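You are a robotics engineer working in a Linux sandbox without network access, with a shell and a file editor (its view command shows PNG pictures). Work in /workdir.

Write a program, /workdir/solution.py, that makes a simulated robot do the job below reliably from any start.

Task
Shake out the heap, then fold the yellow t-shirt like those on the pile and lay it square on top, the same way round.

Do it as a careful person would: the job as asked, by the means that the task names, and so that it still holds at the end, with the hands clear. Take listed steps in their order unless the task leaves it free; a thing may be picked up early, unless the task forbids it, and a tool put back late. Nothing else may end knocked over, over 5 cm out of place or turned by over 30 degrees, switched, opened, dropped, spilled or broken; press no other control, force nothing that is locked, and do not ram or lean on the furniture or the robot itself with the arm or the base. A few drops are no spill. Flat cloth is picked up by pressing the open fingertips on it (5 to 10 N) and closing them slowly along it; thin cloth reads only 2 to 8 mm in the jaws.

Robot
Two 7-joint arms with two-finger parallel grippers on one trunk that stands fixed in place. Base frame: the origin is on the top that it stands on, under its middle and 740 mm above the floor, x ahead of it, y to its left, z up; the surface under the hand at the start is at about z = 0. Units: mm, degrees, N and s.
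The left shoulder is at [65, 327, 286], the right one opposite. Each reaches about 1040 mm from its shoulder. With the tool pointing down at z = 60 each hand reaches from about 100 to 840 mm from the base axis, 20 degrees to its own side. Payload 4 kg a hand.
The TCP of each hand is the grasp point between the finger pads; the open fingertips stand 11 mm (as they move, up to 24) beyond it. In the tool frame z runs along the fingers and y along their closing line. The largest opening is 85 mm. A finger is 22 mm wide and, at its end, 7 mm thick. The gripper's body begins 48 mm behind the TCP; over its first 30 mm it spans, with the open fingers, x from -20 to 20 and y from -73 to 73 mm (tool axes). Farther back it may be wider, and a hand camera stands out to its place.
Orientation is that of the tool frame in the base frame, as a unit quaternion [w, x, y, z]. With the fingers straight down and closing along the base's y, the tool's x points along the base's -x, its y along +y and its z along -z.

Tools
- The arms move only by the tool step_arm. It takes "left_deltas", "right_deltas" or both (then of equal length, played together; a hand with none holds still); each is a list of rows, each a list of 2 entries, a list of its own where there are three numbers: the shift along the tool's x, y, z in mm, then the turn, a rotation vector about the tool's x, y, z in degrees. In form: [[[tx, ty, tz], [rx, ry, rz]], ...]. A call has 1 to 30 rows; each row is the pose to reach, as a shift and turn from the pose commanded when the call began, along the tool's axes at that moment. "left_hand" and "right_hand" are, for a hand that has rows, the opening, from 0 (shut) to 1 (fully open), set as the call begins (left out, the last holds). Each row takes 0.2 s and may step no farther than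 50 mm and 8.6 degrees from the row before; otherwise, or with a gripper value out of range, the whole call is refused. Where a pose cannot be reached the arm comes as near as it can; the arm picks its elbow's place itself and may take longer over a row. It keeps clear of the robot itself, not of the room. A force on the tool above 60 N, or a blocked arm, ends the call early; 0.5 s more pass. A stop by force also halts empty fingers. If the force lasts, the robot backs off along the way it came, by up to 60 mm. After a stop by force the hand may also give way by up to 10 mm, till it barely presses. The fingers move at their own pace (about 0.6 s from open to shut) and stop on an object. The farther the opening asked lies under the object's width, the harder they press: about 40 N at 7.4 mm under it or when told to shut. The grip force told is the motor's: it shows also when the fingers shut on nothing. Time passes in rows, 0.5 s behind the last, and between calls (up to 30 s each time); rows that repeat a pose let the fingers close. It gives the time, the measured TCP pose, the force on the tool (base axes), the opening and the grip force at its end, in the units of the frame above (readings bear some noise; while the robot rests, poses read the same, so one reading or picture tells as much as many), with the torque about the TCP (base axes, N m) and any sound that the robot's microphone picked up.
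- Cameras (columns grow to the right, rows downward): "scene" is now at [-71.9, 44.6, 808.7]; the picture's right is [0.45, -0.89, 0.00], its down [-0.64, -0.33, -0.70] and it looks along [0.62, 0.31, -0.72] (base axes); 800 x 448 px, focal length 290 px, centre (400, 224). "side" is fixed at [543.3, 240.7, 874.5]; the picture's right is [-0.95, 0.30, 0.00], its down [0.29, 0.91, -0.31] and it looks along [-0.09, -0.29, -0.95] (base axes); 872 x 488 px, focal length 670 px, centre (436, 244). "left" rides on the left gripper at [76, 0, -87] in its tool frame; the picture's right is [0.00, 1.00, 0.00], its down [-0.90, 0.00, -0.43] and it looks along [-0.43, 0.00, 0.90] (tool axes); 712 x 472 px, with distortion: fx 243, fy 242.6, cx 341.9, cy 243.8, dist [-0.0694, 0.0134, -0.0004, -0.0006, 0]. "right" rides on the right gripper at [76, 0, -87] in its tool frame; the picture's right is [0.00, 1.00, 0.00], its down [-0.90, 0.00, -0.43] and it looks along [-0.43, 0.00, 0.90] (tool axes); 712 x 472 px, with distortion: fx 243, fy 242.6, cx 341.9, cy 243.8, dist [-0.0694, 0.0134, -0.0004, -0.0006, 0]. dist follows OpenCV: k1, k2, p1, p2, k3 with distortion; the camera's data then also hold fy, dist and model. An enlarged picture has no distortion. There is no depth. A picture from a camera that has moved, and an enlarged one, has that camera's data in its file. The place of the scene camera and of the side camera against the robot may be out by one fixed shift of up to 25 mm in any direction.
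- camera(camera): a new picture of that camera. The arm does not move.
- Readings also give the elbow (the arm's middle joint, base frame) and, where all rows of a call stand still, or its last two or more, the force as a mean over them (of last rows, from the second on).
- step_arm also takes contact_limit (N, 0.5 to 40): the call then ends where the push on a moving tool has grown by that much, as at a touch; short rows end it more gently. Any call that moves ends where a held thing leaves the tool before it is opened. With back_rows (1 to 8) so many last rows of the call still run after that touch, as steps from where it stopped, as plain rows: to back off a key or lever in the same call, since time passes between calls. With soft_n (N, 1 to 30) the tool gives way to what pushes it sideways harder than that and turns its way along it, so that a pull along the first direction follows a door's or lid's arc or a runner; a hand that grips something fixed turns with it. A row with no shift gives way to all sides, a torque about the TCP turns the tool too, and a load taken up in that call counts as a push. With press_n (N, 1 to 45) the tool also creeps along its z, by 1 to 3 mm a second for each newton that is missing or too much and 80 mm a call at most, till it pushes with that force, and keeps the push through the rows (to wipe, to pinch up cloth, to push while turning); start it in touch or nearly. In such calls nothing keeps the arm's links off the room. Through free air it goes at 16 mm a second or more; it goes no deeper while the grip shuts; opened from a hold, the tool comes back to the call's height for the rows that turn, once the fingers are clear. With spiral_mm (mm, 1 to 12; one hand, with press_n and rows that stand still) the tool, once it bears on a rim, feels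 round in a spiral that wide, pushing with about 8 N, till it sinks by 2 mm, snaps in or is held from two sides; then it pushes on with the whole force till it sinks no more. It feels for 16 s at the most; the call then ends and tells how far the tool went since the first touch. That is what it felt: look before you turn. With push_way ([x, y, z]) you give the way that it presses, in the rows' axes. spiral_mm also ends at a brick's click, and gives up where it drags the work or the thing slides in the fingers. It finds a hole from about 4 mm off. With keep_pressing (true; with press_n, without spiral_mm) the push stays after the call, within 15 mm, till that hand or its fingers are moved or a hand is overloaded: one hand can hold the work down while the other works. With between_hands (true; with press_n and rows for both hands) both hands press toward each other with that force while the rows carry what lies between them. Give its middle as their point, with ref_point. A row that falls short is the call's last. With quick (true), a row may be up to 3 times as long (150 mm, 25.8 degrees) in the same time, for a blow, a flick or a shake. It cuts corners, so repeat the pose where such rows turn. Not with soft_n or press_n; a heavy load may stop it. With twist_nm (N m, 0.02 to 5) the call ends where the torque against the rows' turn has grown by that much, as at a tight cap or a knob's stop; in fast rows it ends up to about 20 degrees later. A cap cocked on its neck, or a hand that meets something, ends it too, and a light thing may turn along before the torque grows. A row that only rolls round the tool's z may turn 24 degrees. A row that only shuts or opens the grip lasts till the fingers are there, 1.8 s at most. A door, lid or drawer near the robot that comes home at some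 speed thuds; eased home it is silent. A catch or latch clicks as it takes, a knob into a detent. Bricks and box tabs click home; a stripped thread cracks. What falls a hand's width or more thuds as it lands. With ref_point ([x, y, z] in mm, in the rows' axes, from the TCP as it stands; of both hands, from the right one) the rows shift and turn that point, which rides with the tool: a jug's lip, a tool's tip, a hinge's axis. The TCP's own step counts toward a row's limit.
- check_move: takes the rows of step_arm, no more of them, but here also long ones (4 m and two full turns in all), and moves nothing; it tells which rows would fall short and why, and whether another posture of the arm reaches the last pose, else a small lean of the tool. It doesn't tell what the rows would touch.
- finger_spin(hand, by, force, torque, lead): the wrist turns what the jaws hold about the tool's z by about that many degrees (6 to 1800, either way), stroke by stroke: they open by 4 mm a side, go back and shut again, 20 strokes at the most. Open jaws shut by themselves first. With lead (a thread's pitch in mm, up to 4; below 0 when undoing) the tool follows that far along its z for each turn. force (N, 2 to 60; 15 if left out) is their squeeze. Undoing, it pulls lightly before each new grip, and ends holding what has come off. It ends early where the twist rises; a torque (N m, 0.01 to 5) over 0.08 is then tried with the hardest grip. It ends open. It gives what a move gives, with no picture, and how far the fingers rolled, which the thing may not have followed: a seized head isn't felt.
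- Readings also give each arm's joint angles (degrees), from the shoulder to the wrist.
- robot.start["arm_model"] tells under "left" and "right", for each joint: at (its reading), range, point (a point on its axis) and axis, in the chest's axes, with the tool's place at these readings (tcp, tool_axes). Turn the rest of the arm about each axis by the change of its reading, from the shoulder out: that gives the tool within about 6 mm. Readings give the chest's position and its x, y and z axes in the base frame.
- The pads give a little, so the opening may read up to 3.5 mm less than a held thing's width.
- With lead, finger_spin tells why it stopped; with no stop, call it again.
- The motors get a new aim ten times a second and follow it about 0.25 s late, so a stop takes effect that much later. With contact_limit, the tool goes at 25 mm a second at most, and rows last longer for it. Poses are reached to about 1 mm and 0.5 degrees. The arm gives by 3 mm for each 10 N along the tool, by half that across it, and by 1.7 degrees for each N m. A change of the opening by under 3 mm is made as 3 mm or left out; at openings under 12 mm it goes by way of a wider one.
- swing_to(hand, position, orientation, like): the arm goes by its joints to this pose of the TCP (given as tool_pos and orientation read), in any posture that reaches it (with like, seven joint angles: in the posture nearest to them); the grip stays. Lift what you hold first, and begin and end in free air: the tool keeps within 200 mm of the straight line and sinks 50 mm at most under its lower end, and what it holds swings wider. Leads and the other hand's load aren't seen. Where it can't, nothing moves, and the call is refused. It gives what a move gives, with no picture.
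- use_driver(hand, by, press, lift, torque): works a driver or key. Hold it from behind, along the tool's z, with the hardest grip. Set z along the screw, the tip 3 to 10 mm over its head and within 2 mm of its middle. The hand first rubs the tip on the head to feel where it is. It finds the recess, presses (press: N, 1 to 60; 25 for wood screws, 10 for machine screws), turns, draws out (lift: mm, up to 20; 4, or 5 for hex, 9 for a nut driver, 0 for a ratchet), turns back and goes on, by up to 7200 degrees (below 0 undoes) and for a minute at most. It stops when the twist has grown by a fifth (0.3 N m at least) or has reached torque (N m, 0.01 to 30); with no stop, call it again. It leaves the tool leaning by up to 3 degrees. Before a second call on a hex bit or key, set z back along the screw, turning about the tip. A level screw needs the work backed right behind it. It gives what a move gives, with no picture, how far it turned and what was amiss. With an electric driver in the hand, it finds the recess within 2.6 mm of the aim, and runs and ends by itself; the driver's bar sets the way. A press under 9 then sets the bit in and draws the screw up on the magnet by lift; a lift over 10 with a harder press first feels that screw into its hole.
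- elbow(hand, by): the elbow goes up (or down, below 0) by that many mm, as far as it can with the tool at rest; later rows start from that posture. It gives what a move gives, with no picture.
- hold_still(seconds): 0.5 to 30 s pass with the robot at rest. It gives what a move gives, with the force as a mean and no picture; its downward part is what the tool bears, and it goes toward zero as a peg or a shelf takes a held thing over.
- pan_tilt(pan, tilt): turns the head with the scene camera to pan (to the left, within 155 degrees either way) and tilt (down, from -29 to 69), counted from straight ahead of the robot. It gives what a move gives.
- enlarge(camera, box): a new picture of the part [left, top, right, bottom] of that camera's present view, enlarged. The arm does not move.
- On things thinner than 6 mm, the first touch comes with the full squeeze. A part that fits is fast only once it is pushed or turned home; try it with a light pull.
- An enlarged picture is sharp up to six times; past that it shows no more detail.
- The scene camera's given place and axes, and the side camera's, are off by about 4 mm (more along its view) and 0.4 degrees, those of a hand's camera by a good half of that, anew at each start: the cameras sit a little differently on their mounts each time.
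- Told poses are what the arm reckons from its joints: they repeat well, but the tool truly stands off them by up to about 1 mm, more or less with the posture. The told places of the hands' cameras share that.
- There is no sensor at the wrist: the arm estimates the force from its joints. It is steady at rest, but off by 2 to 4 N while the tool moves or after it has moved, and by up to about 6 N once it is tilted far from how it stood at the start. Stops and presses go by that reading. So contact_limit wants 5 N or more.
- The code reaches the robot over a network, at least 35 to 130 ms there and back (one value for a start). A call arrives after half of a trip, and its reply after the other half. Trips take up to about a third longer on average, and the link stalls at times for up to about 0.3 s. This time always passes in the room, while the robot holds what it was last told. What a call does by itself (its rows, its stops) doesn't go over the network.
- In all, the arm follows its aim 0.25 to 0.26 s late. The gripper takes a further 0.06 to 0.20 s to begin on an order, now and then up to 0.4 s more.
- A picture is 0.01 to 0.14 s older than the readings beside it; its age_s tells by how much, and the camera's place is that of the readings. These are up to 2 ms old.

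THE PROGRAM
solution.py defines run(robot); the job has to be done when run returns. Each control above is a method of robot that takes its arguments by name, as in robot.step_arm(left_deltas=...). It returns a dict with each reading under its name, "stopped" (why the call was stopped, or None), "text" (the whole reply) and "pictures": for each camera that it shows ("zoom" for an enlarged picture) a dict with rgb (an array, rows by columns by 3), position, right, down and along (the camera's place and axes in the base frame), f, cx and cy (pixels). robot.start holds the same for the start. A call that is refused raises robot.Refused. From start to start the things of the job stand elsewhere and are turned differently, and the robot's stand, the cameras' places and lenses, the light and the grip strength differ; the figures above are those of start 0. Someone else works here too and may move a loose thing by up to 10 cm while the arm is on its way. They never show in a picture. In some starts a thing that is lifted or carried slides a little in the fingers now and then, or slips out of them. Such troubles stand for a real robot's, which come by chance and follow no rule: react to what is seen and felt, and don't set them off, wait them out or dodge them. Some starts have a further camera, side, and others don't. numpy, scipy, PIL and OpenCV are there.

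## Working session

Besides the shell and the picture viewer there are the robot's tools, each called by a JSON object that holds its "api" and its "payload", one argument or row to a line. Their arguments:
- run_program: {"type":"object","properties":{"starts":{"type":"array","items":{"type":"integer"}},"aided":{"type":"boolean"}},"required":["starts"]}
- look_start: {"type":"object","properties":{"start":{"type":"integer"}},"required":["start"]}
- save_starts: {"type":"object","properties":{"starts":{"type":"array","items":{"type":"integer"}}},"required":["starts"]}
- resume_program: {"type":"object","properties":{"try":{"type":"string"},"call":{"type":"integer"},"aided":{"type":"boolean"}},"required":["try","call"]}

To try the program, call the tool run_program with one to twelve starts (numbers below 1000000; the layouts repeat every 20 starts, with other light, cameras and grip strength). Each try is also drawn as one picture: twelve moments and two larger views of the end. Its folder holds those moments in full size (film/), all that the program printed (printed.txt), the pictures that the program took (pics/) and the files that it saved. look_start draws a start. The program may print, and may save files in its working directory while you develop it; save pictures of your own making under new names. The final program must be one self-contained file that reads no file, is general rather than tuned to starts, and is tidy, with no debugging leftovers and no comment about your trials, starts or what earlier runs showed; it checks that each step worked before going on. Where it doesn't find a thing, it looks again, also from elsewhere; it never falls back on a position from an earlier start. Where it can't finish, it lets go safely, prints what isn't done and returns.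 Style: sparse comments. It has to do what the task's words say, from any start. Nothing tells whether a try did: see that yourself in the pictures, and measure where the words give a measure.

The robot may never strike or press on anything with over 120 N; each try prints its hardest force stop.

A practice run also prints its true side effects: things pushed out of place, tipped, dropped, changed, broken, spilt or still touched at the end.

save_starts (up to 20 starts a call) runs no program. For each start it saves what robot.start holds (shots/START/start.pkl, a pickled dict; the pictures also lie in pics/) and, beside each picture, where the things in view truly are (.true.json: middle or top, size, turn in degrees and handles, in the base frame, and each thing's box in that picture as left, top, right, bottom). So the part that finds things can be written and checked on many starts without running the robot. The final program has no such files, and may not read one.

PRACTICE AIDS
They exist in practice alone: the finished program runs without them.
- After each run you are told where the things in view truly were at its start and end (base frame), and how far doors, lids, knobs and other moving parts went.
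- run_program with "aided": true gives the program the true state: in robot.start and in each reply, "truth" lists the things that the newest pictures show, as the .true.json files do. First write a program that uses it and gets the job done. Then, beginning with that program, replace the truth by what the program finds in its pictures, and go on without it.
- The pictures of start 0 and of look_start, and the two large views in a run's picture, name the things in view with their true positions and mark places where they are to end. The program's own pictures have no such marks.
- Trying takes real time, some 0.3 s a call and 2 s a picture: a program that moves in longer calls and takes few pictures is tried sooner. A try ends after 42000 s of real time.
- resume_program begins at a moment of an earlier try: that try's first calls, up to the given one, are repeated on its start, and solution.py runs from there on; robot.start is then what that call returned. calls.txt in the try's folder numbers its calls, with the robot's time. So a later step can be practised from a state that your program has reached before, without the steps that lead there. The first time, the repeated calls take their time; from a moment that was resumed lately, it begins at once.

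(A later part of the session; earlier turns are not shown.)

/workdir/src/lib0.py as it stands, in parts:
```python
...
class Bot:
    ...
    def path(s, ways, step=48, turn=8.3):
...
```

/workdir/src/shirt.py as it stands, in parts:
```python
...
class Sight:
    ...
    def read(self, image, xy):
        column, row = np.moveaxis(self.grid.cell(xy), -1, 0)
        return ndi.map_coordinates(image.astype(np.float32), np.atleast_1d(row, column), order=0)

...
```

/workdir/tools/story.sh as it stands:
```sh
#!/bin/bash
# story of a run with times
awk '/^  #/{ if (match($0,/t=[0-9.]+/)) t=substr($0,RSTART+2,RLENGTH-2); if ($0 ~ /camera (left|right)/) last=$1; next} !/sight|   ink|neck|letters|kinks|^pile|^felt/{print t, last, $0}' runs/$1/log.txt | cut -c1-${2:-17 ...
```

View /tmp/s.png

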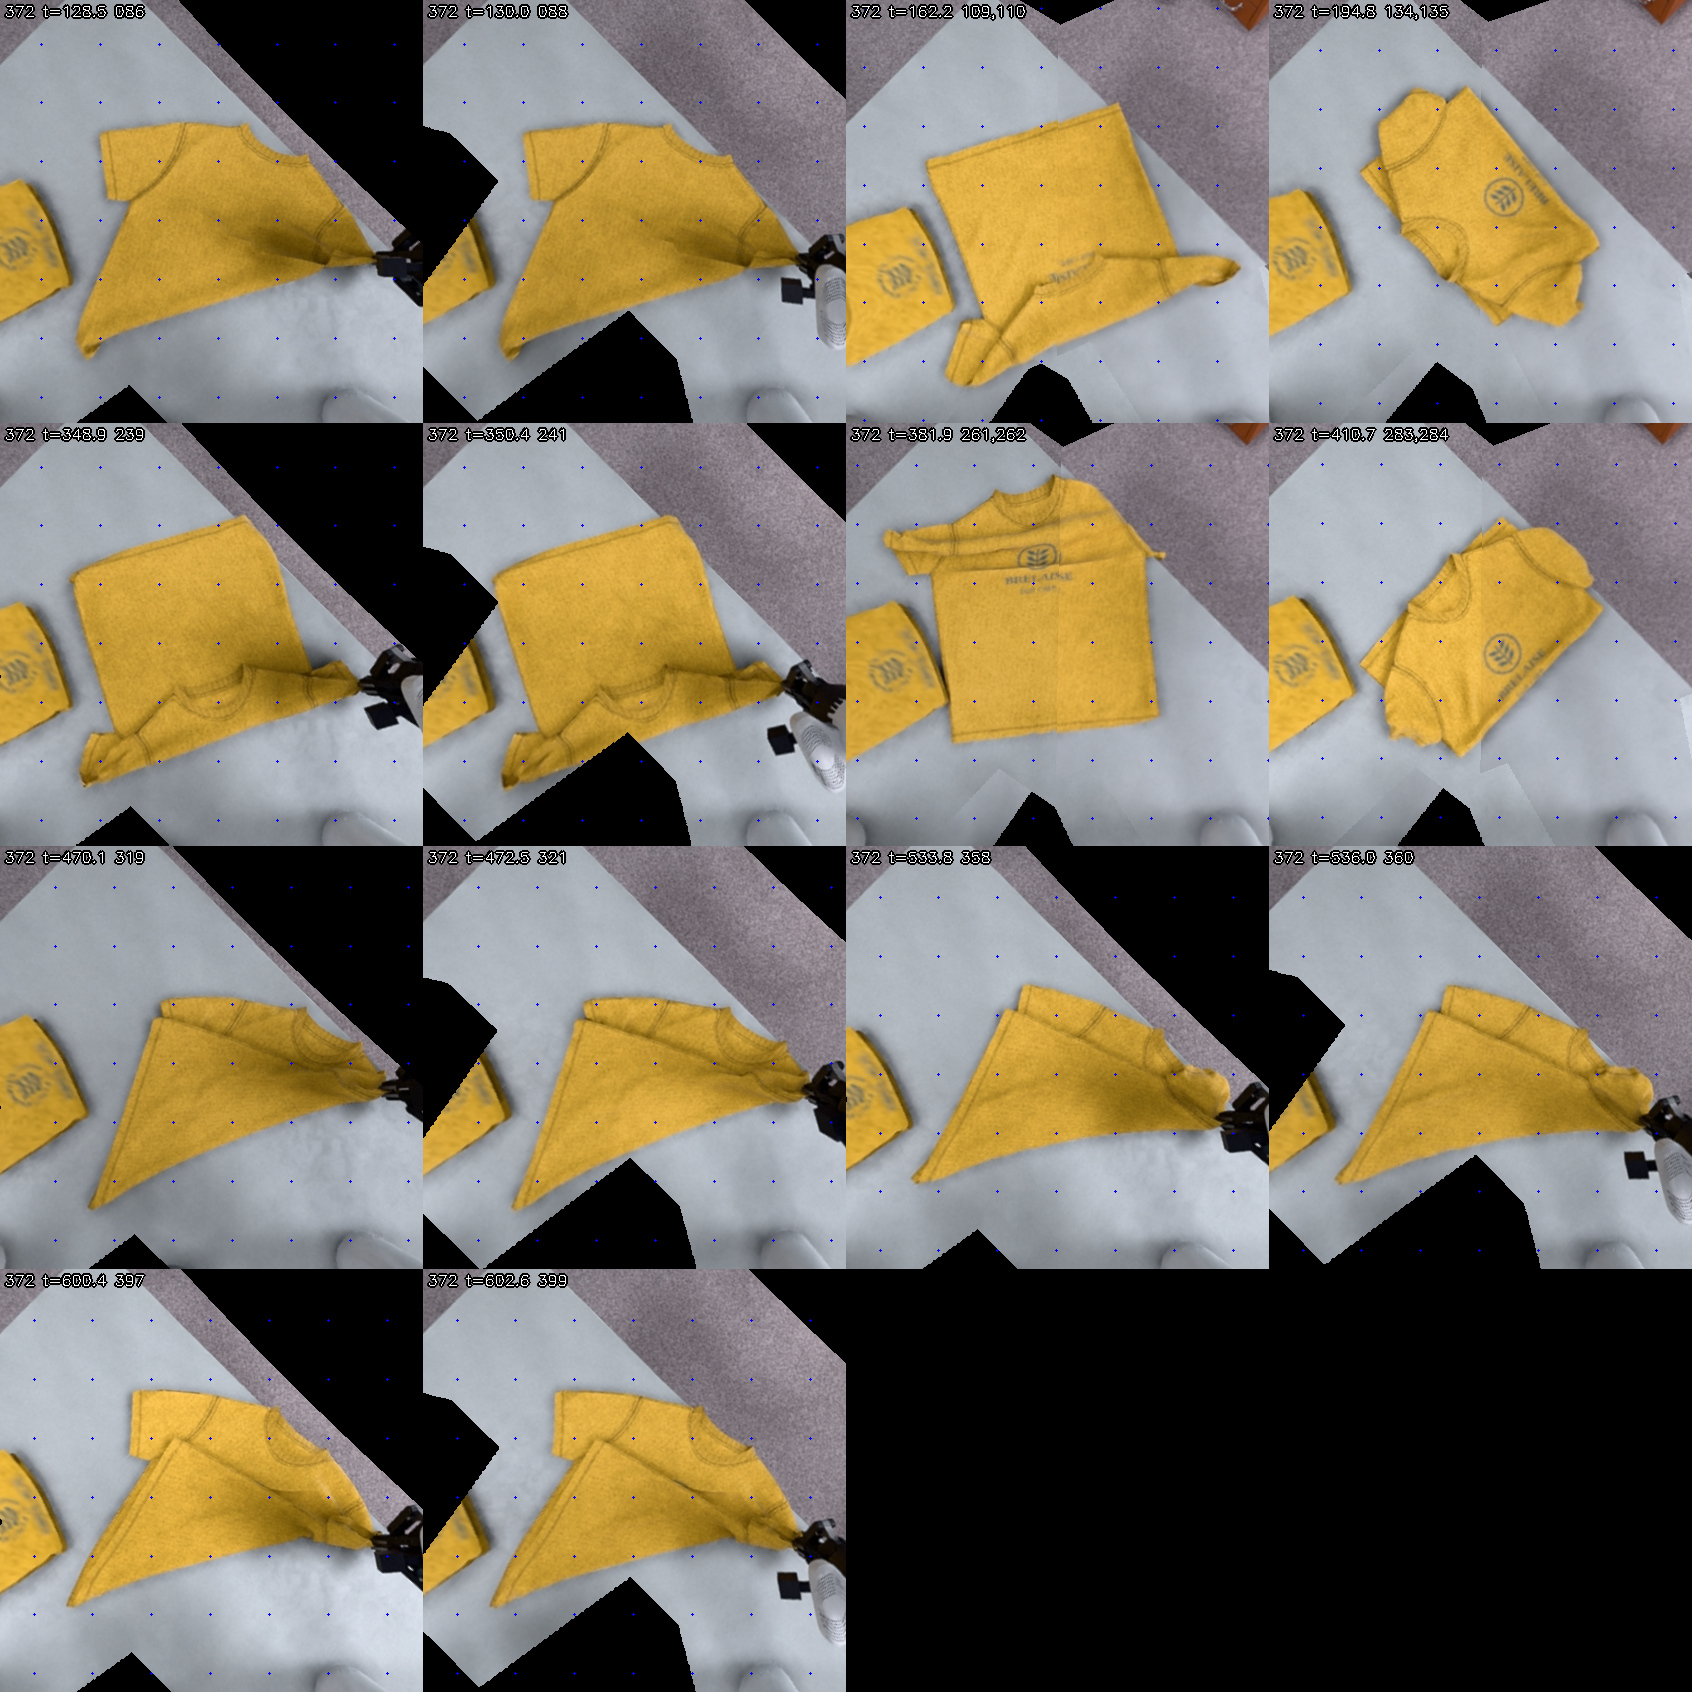

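```bash
cd /workdir && python - <<'E'
import glob,os,re,time,collections
ts=sorted((os.path.getmtime(d)) for d in glob.glob('/tmp/bash_jobs.*/*'))
for a,b in zip(ts,ts[1:]):
    if b-a>240: print(time.strftime('%d %H:%M',time.gmtime(a)),'->',time.strftime('%d %H:%M',time.gmtime(b)),round(b-a))
B=collections.defaultdict(list)
for d in sorted(glob.glob('runs/*')):
    try: B[d[5:8]].append(float(open(d+'/calls.txt').read().strip().split('\n')[-1].split()[1]))
    except Exception as e: pass
for k,v in B.items(): print(k,len(v),'max',max(v),'sum',round(sum(v)), time.strftime('%d %H:%M',time.gmtime(os.path.getmtime(glob.glob(f'runs/{k}*')[0]))))
E
for r in runs/019* runs/02*; do r=${r#runs/}; tools/story.sh $r | grep -E "halved|^[0-9.]+ \S* ?stack \[" | sed -E 's/.*halved.*length/ H len/; s/.*stack \[/   S [/' | tr '\n' ' ' | sed "s/^/$r /"; echo; done | cut -c1-330
```

```text
002 1 max 19.4 sum 19 29 15:11
003 4 max 21.4 sum 78 29 15:20
004 12 max 106.8 sum 1180 29 16:23
005 10 max 24.3 sum 225 29 16:43
006 6 max 25.5 sum 144 29 16:45
007 6 max 173.2 sum 889 29 18:14
008 1 max 184.1 sum 184 29 19:38
009 1 max 203.4 sum 203 29 20:15
010 1 max 81.2 sum 81 29 20:47
011 6 max 272.4 sum 1515 29 21:51
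012 4 max 33.3 sum 129 29 22:57
013 2 max 33.1 sum 64 29 23:00
014 6 max 311.3 sum 1754 30 00:00
015 3 max 242.9 sum 626 30 01:40
016 12 max 351.0 sum 3140 30 04:07
017 12 max 437.8 sum 4131 30 07:39
018 12 max 490.2 sum 3859 30 11:10
019 12 max 534.7 sum 4908 30 15:29
020 12 max 462.8 sum 3442 30 19:44
021 12 max 672.7 sum 5081 31 02:06
022 12 max 732.6 sum 5587 31 03:56
019_start261  H len 237 skew 5.999999999999999 mark 53.0 [0.0, 0.0, 0.0, 0.001, 0.013]    S [-0.  3.] -0.4 [208. 240.] 66.0 mark [-10. -52.] out 9    S [17.  4.] 1.2 [216. 231.] 62.0 mark [-19. -45.] out 10 
019_start262  H len 246 skew 9.0 mark 60.0 [0.0, 0.0, 0.0, 0.002, 0.019]    S [-1.  5.] 0.2 [211. 226.] 68.0 mark [-14. -53.] out 6    S [12.  3.] 1.6 [208. 222.] 66.0 mark [-33. -57.] out 13 
019_start266  H len 249 skew 0 mark 53.0 [0.0, 0.0, 0.0, 0.0, 0.007]    S [ -8. -31.] 4.4 [191. 266.] 76.0 mark [  4. -25.] out 23    S [  4. -29.] 2.5 [193. 293.] 46.0 mark [  7. -23.] out 14 
019_start269  H len 250 skew 9.0 mark 67.0 [0.0, 0.0, 0.0, 0.0, 0.01]    S [6. 7.] 1.8 [210. 230.] 68.0 mark [-14. -38.] out 11    S [12.  5.] 2.8 [212. 240.] 62.0 mark [-21. -47.] out 13 
019_start270  H len 244 skew 9.0 mark 56.0 [0.0, 0.0, 0.0, 0.011, 0.022]    S [4. 4.] -0.6 [214. 244.] 66.0 mark [ -4. -54.] out 10    S [11.  8.] -0.7 [207. 243.] 66.0 mark [-11. -49.] out 12 
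019_start271  H len 243 skew -6.0 mark 60.0 [0.0, 0.0, 0.0, 0.06, 0.068]  H len 246 skew 3.6739403974420594e-16 mark 64.0 [0.0, 0.0, 0.0, 0.001, 0.014]    S [-0. -1.] 0.3 [210. 230.] 62.0 mark [ -1. -42.] out 9    S [ 9. -1.] 1.3 [203. 232.] 58.0 mark [-14. -42.] out 9 
019_start276  H len 225 skew 0 mark 24.0 [0.0, 0.05, 0.0, 0.057, 0.076] 
019_start278  H len 244 skew 9.0 mark 56.0 [0.0, 0.0, 0.0, 0.015, 0.026]    S [ 7. -6.] 2.8 [204. 239.] 80.0 mark [-13. -39.] out 11    S [ 17. -10.] -1.8 [206. 237.] 76.0 mark [ -9. -30.] out 16 
019_start279  H len 236 skew -9.0 mark 62.0 [0.0, 0.0, 0.0, 0.001, 0.018]    S [2. 5.] 1.3 [212. 230.] 56.0 mark [  4. -48.] out 7    S [7. 5.] 1.3 [207. 222.] 60.0 mark [ -3. -45.] out 13 
019_start281  H len 249 skew 3.0 mark 56.0 [0.0, 0.0, 0.0, 0.023, 0.031]    S [1. 3.] -1.1 [217. 238.] 70.0 mark [ -9. -49.] out 6    S [25.  2.] 0.5 [233. 229.] 66.0 mark [-31. -48.] out 17 
019_start286  H len 238 skew 11.999999999999998 mark 53.0 [0.0, 0.133, 0.0, 0.03, 0.036]    S [ -6. -25.] 4.8 [198. 266.] 70.0 mark [-10. -29.] out 16    S [  4. -22.] 3.0 [184. 268.] 70.0 mark [-12. -30.] out 14 
019_start290  H len 239 skew -1.8369701987210297e-16 mark 58.0 [0.0, 0.0, 0.0, 0.007, 0.023]    S [-1. -9.] -0.5 [202. 237.] 72.0 mark [ -1. -41.] out 9    S [ 8. -6.] -1.4 [199. 240.] 68.0 mark [-10. -43.] out 12 
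020_start302  H len 257 skew 3.000000000000001 mark 70.0 [0.0, 0.0, 0.0, 0.006, 0.019]    S [-1. -0.] 0.7 [208. 234.] 68.0 mark [ -5. -38.] out 8 
020_start303  H len 244 skew 15.0 mark 57.0 [0.0, 0.0, 0.0, 0.028, 0.036]    S [-2. -1.] -0.8 [207. 228.] 66.0 mark [-14. -49.] out 9 
020_start304  H len 238 skew -9.0 mark 54.0 [0.0, 0.0, 0.0, 0.038, 0.037]    S [ -7. -11.] 1.3 [211. 232.] 72.0 mark [  8. -53.] out 7 
020_start307  H len 243 skew 3.0 mark 59.0 [0.0, 0.0, 0.0, 0.044, 0.044]    S [-7.  7.] -3.5 [213. 244.] 54.0 mark [ -5. -40.] out 10 
020_start308  H len 239 skew -9.0 mark 57.0 [0.0, 0.0, 0.0, 0.003, 0.021]    S [-8. -3.] 1.8 [204. 234.] 64.0 mark [ 14. -46.] out 12 
020_start309  H len 251 skew 12.0 mark 66.0 [0.0, 0.0, 0.0, 0.032, 0.035]    S [-2. -2.] -1.0 [210. 248.] 60.0 mark [ -5. -44.] out 5 
020_start311  H len 242 skew 6.0 mark 54.0 [0.0, 0.0, 0.0, 0.0, 0.012]    S [-5. -7.] -1.1 [207. 241.] 60.0 mark [ -8. -50.] out 11 
020_start312  H len 242 skew 6.0 mark 62.0 [0.0, 0.0, 0.0, 0.031, 0.038]    S [-6.  0.] -1.3 [215. 242.] 64.0 mark [ -6. -50.] out 9 
020_start313  H len 242 skew 9.0 mark 54.0 [0.0, 0.0, 0.0, 0.0, 0.004]    S [-1.  4.] -0.4 [210. 236.] 68.0 mark [ -8. -54.] out 6 
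020_start314  H len 254 skew 9.0 mark 69.0 [0.0, 0.0, 0.0, 0.003, 0.016]    S [ 2. -1.] 1.2 [215. 246.] 58.0 mark [-10. -38.] out 11 
020_start315  H len 257 skew 12.0 mark 67.0 [0.0, 0.0, 0.05, 0.0, 0.007]    S [-6.  4.] -0.3 [216. 245.] 60.0 mark [-12. -39.] out 15 
020_start319  H len 242 skew -27.0 mark 65.0 [0.0, 0.067, 0.0, 0.125, 0.127] 
021_start320  H len 243 skew 12.0 mark 59.0 [0.0, 0.0, 0.0, 0.017, 0.027]    S [-8.  1.] -0.3 [216. 238.] 62.0 mark [ -8. -48.] out 8 ridges 124.0 
021_start321  H len 245 skew 6.0 mark 60.0 [0.0, 0.0, 0.0, 0.004, 0.012]    S [-5.  2.] -0.5 [212. 236.] 60.0 mark [ -8. -49.] out 9 ridges 68.0 

021_start325  H len 238 skew -3.0000000000000004 mark 54.0 [0.0, 0.0, 0.0, 0.022, 0.032]    S [-8.  2.] -0.3 [215. 234.] 62.0 mark [  9. -52.] out 5 ridges 78.0 

021_start330  H len 238 skew 2.9999999999999996 mark 56.0 [0.0, 0.0, 0.0, 0.025, 0.036]    S [-1. -2.] -1.7 [209. 234.] 60.0 mark [ -5. -53.] out 7 ridges 50.0 
021_start336  H len 231 skew 21.0 mark 55.0 [0.0, 0.0, 0.0, 0.026, 0.034]    S [-7. -8.] -0.2 [206. 226.] 62.0 mark [ -6. -46.] out 7 ridges 398.0 

021_start338  H len 248 skew 0 mark 62.0 [0.0, 0.033, 0.0, 0.0, 0.008]    S [-4. -1.] -1.7 [213. 244.] 64.0 mark [ -3. -51.] out 8 ridges 112.0 
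021_start339  H len 239 skew -6.0 mark 63.0 [0.0, 0.0, 0.0, 0.0, 0.013]    S [ 8. -3.] 4.4 [214. 238.] 58.0 mark [  5. -52.] out 5 ridges 150.0 
021_start342  H len 240 skew -12.0 mark 54.0 [0.0, 0.0, 0.0, 0.008, 0.024]    S [  9. -12.] -5.6 [210. 235.] 68.0 mark [ 21. -61.] out 18 ridges 162.0 
021_start359  H len 253 skew -9.0 mark 64.0 [0.0, 0.0, 0.0, 0.071, 0.078]  H len 255 skew 15.0 mark 68.0 [0.0, 0.0, 0.0, 0.0, 0.019]    S [-1. -4.] -0.1 [204. 242.] 76.0 mark [-12. -42.] out 9 ridges 306.0 
022_start360  H len 245 skew 18.0 mark 60.0 [0.0, 0.0, 0.0, 0.002, 0.01]    S [-6.  1.] 0.1 [212. 239.] 62.0 mark [-15. -49.] out 6 ridges 58.0  H len 239 skew -6.0 mark 55.0 [0.0, 0.0, 0.0, 0.006, 0.02]    S [-8.  0.] 0.1 [211. 233.] 66.0 mark [  1. -46.] out 11 ridges 88.0 
022_start361  H len 251 skew 6.0 mark 62.0 [0.0, 0.0, 0.0, 0.003, 0.019]    S [-3.  0.] -0.4 [211. 233.] 64.0 mark [ -5. -48.] out 11 ridges 8.0 
022_start362  H len 236 skew -6.0 mark 57.0 [0.0, 0.0, 0.0, 0.0, 0.007]    S [ 5. -4.] -0.0 [217. 228.] 68.0 mark [ -5. -46.] out 7 ridges 142.0 
022_start364  H len 244 skew -12.0 mark 56.0 [0.0, 0.0, 0.033, 0.094, 0.083]  H len 243 skew 0 mark 87.0 [0.0, 0.2, 0.0, 0.199, 0.154] 
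022_start366  H len 245 skew 6.0 mark 63.0 [0.0, 0.0, 0.0, 0.0, 0.008]    S [-3. -1.] -0.0 [214. 241.] 58.0 mark [  1. -42.] out 9 ridges 220.0  H len 236 skew -1.8369701987210297e-16 mark 58.0 [0.0, 0.0, 0.0, 0.0, 0.008]    S [-2.  2.] 0.4 [213. 232.] 62.0 mark [  2. -50.] out 7 ridges 76.0 
022_start370  H len 240 skew 15.0 mark 58.0 [0.0, 0.0, 0.0, 0.001, 0.014]    S [-1. -4.] 0.2 [212. 242.] 62.0 mark [-15. -52.] out 7 ridges 10.0 
022_start372  H len 240 skew 3.0 mark 56.0 [0.0, 0.0, 0.0, 0.048, 0.046]    S [1. 6.] -0.3 [210. 237.] 62.0 mark [  0. -51.] out 11 ridges 6.0  H len 245 skew 3.0 mark 55.0 [0.0, 0.0, 0.0, 0.058, 0.053] 
022_start374  H len 241 skew 14.999999999999998 mark 56.0 [0.0, 0.0, 0.0, 0.018, 0.028]    S [ -0. -10.] 2.0 [203. 233.] 66.0 mark [-12. -53.] out 8 ridges 0.0 
022_start377  H len 247 skew 1.8369701987210297e-16 mark 58.0 [0.0, 0.0, 0.0, 0.002, 0.022]    S [-3.  8.] -0.2 [208. 235.] 64.0 mark [ -1. -52.] out 5 ridges 0.0 
022_start379  H len 244 skew 3.6739403974420594e-16 mark 59.0 [0.0, 0.0, 0.0, 0.045, 0.059]    S [-2. -2.] -0.9 [207. 229.] 66.0 mark [ -2. -48.] out 11 ridges 306.0 
022_start382  H len 243 skew 0.0 mark 62.0 [0.0, 0.0, 0.0, 0.007, 0.02]    S [-0. -1.] -0.3 [217. 234.] 60.0 mark [ -7. -47.] out 10 ridges 112.0  H len 245 skew 12.0 mark 61.0 [0.0, 0.0, 0.0, 0.007, 0.019]    S [1. 0.] -1.6 [217. 238.] 60.0 mark [-14. -46.] out 8 ridges 1062.0 
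022_start399  H len 245 skew 6.0 mark 59.0 [0.0, 0.0, 0.0, 0.001, 0.012]    S [-7. -7.] -0.5 [199. 226.] 70.0 mark [ -8. -39.] out 10 ridges 1612.0  H len 238 skew -6.0 mark 63.0 [0.0, 0.0, 0.0, 0.001, 0.009]    S [-1. -8.] -0.9 [220. 234.] 54.0 mark [ 12. -54.] out 4 ridges 8.0 
```

```bash
cd /workdir && python - <<'E'
import glob,os,time
for b in ['007','008','009','010','011','014','015','020','021','022']:
    R=[(os.path.getmtime(d),d[5:],float(open(d+'/calls.txt').read().strip().split('\n')[-1].split()[1])) for d in glob.glob(f'runs/{b}*')]
    print(b,[(time.strftime('%H:%M',time.gmtime(t)),n[9:],s) for t,n,s in sorted(R)])
E
ls -l --time-style=full-iso runs/022_start379 | head -12; head -3 runs/009*/calls.txt
```

```text
007 [('18:11', '7', 133.2), ('18:14', '12', 145.9), ('18:14', '4', 129.6), ('18:14', '2', 134.3), ('18:22', '0', 173.2), ('18:24', '18', 172.6)]
008 [('19:38', '0', 184.1)]
009 [('20:15', '0', 203.4)]
010 [('20:47', '0', 81.2)]
011 [('21:51', '109', 181.9), ('21:59', '103', 266.0), ('22:02', '106', 256.4), ('22:05', '100', 267.5), ('22:06', '105', 272.4), ('22:08', '101', 270.5)]
014 [('00:00', '120', 274.6), ('00:14', '137', 284.1), ('00:18', '136', 304.5), ('00:22', '129', 287.3), ('00:27', '124', 311.3), ('00:32', '132', 292.4)]
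015 [('01:40', '141', 191.2), ('01:41', '142', 191.4), ('01:43', '140', 242.9)]
020 [('19:16', '311', 245.7), ('19:18', '308', 244.9), ('19:18', '303', 253.2), ('19:19', '315', 252.1), ('19:19', '314', 242.0), ('19:19', '307', 245.4), ('19:20', '309', 239.6), ('19:24', '313', 266.2), ('19:39', '312', 306.4), ('19:44', '304', 369.2), ('19:44', '302', 314.5), ('20:21', '319', 462.8)]
021 [('23:38', '325', 245.2), ('23:39', '336', 241.4), ('23:40', '330', 246.7), ('23:40', '338', 247.8), ('23:44', '321', 241.1), ('00:00', '320', 302.9), ('00:25', '342', 376.1), ('01:36', '339', 560.2), ('01:42', '326', 621.3), ('01:59', '359', 672.7), ('02:02', '322', 661.2), ('02:06', '337', 664.3)]
022 [('03:56', '379', 261.7), ('03:58', '377', 254.7), ('03:59', '361', 249.2), ('04:21', '374', 315.0), ('04:54', '382', 459.4), ('04:57', '399', 479.3), ('05:05', '362', 470.0), ('05:12', '366', 528.5), ('05:15', '370', 630.4), ('05:19', '360', 594.2), ('05:33', '372', 612.3), ('05:51', '364', 732.6)]
total 1916
-rw-r--r-- 1 agent agent    2813 1970-01-01 00:00:00.000000000 +0000 calls.txt
drwxr-xr-x 2 agent agent    4096 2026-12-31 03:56:28.268063875 +0000 film
-rw-r--r-- 1 agent agent 1793241 1970-01-01 00:00:00.000000000 +0000 film.png
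-rw-r--r-- 1 agent agent   18934 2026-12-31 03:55:39.816061831 +0000 log.txt
drwxr-xr-x 2 agent agent    4096 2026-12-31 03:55:33.025137978 +0000 pics
-rw-r--r-- 1 agent agent       0 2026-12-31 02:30:43.042910091 +0000 printed.txt
-rw-r--r-- 1 agent agent    4985 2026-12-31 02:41:59.039153651 +0000 sight01.png
-rw-r--r-- 1 agent agent    3259 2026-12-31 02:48:29.523891840 +0000 sight02.png
-rw-r--r-- 1 agent agent    3367 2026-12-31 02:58:39.655917575 +0000 sight03.png
-rw-r--r-- 1 agent agent    4538 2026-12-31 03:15:46.422386708 +0000 sight04.png
-rw-r--r-- 1 agent agent    5830 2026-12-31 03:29:06.210013080 +0000 sight05.png
1 7.4 s swing_to
2 15.2 s swing_to
3 16.6 s pan_tilt
```

```bash
cd /workdir && python tools/fitview.py 022_start362:255.7,288.3 022_start370:354,389.5 022_start360:345.2,376.7 022_start362:129.3,160.5 022_start366:356.6 2>&1 | cut -c1-200; for r in runs/018* runs/019* runs/02*; do r=${r#runs/}; tools/story.sh $r | grep -A4 -E "^[0-9.]+ \S+ +pairs [0-9]" | grep -E "pairs [0-9]|shirt fit|waist|halve " | cut -d' ' -f3- | sed -E 's/ +/ /g; s/(pairs [0-9.]+\[[^]]*\]\[[^]]*\].).*/\n\1/; s/(shirt fit \S+).*up (\w+).*/\1 \2/; s/waist.*/W/; s/halve .*/HALVE/' | tr '\n' ' ' | sed "s/pairs/\n$r pairs/g"; done | sort -k3,3 | sed -E 's/pairs [0-9.]+//' | sort -k2 | cut -c1-120
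```

```text
022_start362 255.7 0.92 (array([219., 379.]), array([-159.,   19.]))
022_start362 288.3 0.92 (array([-200.,  387.]), array([-159.,   19.]))
      waist [0.02, 0.01, 0.78, 0.0, 0.0, 0.68, 0.0, 0.68]
022_start370 354.0 0.92 (array([219., 379.]), array([-159.,   19.]))
022_start370 389.5 0.75 (array([-200.,  387.]), array([-135.,   19.]))
022_start360 345.2 0.9 (array([195., 394.]), array([-159.,   19.]))
022_start360 376.7 0.82 (array([147., 418.]), array([ 9., 19.]))
022_start362 129.3 0.83 (array([153.,  19.]), array([-141.,  421.]))
022_start362 160.5 0.76 (array([200., 387.]), array([-141.,  421.]))
022_start366 356.6 0.8 (array([147., 418.]), array([-159.,   91.]))
  
018_start243 [-155. 21.][-237. 370.]1 shirt fit 0.96 False   
021_start359 [-155. 21.][-245. 361.]1   
019_start276 [-155. 21.][-245. 361.]1 shirt fit 0.54 True   
022_start370 [-200. 387.][-135. 19.]1 shirt fit 0.77 True   
022_start360 [-200. 387.][-159. 19.]1 shirt fit 0.82 True   
022_start362 [-200. 387.][-159. 19.]1 shirt fit 0.91 True  W   
021_start342 [-200. 387.][-159. 19.]1 shirt fit 0.91 True  W  HALVE   
020_start319 [-200. 387.][-159. 19.]1 shirt fit 0.94 True  W   
022_start364 [129. 19.][200. 387.]1 shirt fit 0.91 True  W  HALVE   
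020_start315 [155. 21.][-155. 21.]1 shirt fit 0.95 True  W  HALVE   
018_start257 [155. 21.][-155. 21.]1 shirt fit 0.96 False   
019_start271 [155. 21.][-155. 21.]1 shirt fit 0.97 True  W  HALVE   
018_start248 [155. 21.][-155. 75.]1 shirt fit 0.91 False   
019_start271 [155. 21.][-155. 75.]1 shirt fit 0.96 True  W   
018_start247 [155. 21.][200. 387.]1 shirt fit 0.96 True  W  HALVE   
018_start248 [155. 75.][-155. 21.]1 shirt fit 0.91 False   
018_start257 [155. 75.][-155. 75.]1 shirt fit 0.94 False   
022_start362 [171. 406.][-200. 387.]1 shirt fit 0.92 True  W  HALVE   
022_start366 [195. 394.][-200. 387.]1 shirt fit 0.92 True  W  HALVE   
018_start257 [195. 394.][-200. 387.]1 shirt fit 0.93 True  W  HALVE   
020_start319 [195. 394.][-200. 387.]1 shirt fit 0.93 True  W  HALVE   
022_start362 [200. 387.][-141. 421.]1 shirt fit 0.76 True   
019_start271 [200. 387.][-189. 397.]1 shirt fit 0.89 True  W   
018_start244 [200. 387.][-189. 397.]1 shirt fit 0.93 True  W  HALVE   
018_start250 [200. 387.][-189. 397.]1 shirt fit 0.95 True  W  HALVE   
020_start308 [200. 387.][-189. 397.]1 shirt fit 0.96 True  W  HALVE   
021_start330 [200. 387.][-189. 397.]1 shirt fit 0.96 True  W  HALVE   
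021_start338 [200. 387.][-200. 387.]1 shirt fit 0.92 True  W  HALVE   
021_start359 [200. 387.][-200. 387.]1 shirt fit 0.96 True  W  HALVE   
022_start366 [200. 387.][-200. 387.]1 shirt fit 0.96 True  W  HALVE   
022_start364 [200. 387.][-213. 382.]1 shirt fit 0.88 True  W  HALVE   
020_start311 [200. 387.][-213. 382.]1 shirt fit 0.9 True  W  HALVE   
022_start360 [200. 387.][-213. 382.]1 shirt fit 0.91 True  W  HALVE   
020_start312 [200. 387.][-213. 382.]1 shirt fit 0.92 True  W  HALVE   
021_start325 [200. 387.][-213. 382.]1 shirt fit 0.92 True  W  HALVE   
022_start370 [200. 387.][-213. 382.]1 shirt fit 0.92 True  W  HALVE   
022_start372 [200. 387.][-213. 382.]1 shirt fit 0.92 True  W  HALVE   
019_start266 [200. 387.][-213. 382.]1 shirt fit 0.93 True  W  HALVE   
019_start290 [200. 387.][-213. 382.]1 shirt fit 0.93 True  W  HALVE   
020_start304 [200. 387.][-213. 382.]1 shirt fit 0.93 True  W  HALVE   
022_start399 [200. 387.][-213. 382.]1 shirt fit 0.93 True  W  HALVE   
020_start307 [200. 387.][-213. 382.]1 shirt fit 0.94 True  W  HALVE   
022_start379 [200. 387.][-213. 382.]1 shirt fit 0.94 True  W  HALVE   
020_start303 [200. 387.][-213. 382.]1 shirt fit 0.95 True  W  HALVE   
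018_start248 [200. 387.][-213. 382.]1 shirt fit 0.96 True  W  HALVE   
018_start240 [200. 387.][-237. 370.]1   
021_start326 [200. 387.][-237. 370.]1 shirt fit 0.82 True   
021_start322 [200. 387.][-237. 370.]1 shirt fit 0.92 True  W   
018_start240 [200. 387.][-237. 370.]1 shirt fit 0.92 True  W  HALVE   
018_start243 [200. 387.][-237. 370.]1 shirt fit 0.92 True  W  HALVE   
018_start245 [200. 387.][-237. 370.]1 shirt fit 0.92 True  W  HALVE   
019_start261 [200. 387.][-237. 370.]1 shirt fit 0.92 True  W  HALVE   
019_start281 [200. 387.][-237. 370.]1 shirt fit 0.92 True  W  HALVE   
019_start286 [200. 387.][-237. 370.]1 shirt fit 0.92 True  W  HALVE   
021_start320 [200. 387.][-237. 370.]1 shirt fit 0.92 True  W  HALVE   
021_start321 [200. 387.][-237. 370.]1 shirt fit 0.92 True  W  HALVE   
021_start322 [200. 387.][-237. 370.]1 shirt fit 0.93 True  W   
020_start313 [200. 387.][-237. 370.]1 shirt fit 0.93 True  W  HALVE   
018_start249 [200. 387.][-237. 370.]1 shirt fit 0.94 True  W  HALVE   
021_start336 [200. 387.][-237. 370.]1 shirt fit 0.94 True  W  HALVE   
022_start361 [200. 387.][-237. 370.]1 shirt fit 0.94 True  W  HALVE   
022_start374 [200. 387.][-237. 370.]1 shirt fit 0.94 True  W  HALVE   
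018_start254 [200. 387.][-237. 370.]1 shirt fit 0.95 True  W  HALVE   
020_start309 [200. 387.][-237. 370.]1 shirt fit 0.95 True  W  HALVE   
021_start359 [200. 387.][-237. 370.]1 shirt fit 0.95 True  W  HALVE   
020_start314 [200. 387.][-237. 370.]1 shirt fit 0.96 True  W  HALVE   
021_start339 [200. 387.][-237. 370.]1 shirt fit 0.97 True  W  HALVE   
018_start247 [200. 387.][-243. 352.]1   
019_start270 [200. 387.][-243. 352.]1 shirt fit 0.95 True  W  HALVE   
018_start256 [200. 387.][-243. 352.]1 shirt fit 0.96 True  W  HALVE   
021_start359 [200. 387.][-93. 439.]1 shirt fit 0.84 True   
022_start360 [219. 379.][-200. 387.]1 shirt fit 0.93 True  W  HALVE   
019_start279 [240. 346.][-200. 387.]1 shirt fit 0.96 True  W  HALVE   
018_start245 [245. 361.][-165. 409.]1 shirt fit 0.8 False   
019_start276 [245. 361.][-189. 397.]1 shirt fit 0.9 True  W  HALVE   
022_start364 [245. 361.][-189. 397.]1 shirt fit 0.92 True  W  HALVE   
018_start248 [245. 361.][-189. 397.]1 shirt fit 0.93 False   
022_start382 [245. 361.][-200. 387.]1 shirt fit 0.95 True  W  HALVE   
018_start258 [245. 361.][-237. 370.]1 shirt fit 0.94 True  W   
022_start377 [245. 361.][-237. 370.]1 shirt fit 0.96 True  W  HALVE   
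018_start257 [245. 361.][-243. 352.]1 shirt fit 0.95 False   
019_start278 [245. 361.][-243. 352.]1 shirt fit 0.95 True  W  HALVE   
022_start372 [245. 361.][-243. 352.]1 shirt fit 0.96 True  W  HALVE   
021_start326 [245. 361.][-245. 361.]1   
021_start326 [245. 361.][-245. 361.]1 shirt fit 0.8 True   
021_start326 [245. 361.][-245. 361.]1 shirt fit 0.82 True   
021_start326 [245. 361.][-245. 361.]1 shirt fit 0.82 True   
021_start326 [245. 361.][-245. 361.]1 shirt fit 0.83 True   
021_start326 [245. 361.][-245. 361.]1 shirt fit 0.83 True   
021_start326 [245. 361.][-245. 361.]1 shirt fit 0.83 True   
021_start326 [245. 361.][-245. 361.]1 shirt fit 0.83 True   
021_start326 [245. 361.][-245. 361.]1 shirt fit 0.83 True   
021_start326 [245. 361.][-245. 361.]1 shirt fit 0.83 True   
021_start326 [245. 361.][-245. 361.]1 shirt fit 0.83 True   
021_start326 [245. 361.][-245. 361.]1 shirt fit 0.83 True   
021_start326 [245. 361.][-245. 361.]1 shirt fit 0.84 True   
022_start399 [245. 361.][-245. 361.]1 shirt fit 0.89 True  W  HALVE 
021_start322 [245. 361.][155. 75.]1   
021_start322 [245. 361.][155. 75.]1   
021_start359 [245. 361.][155. 75.]1   
```

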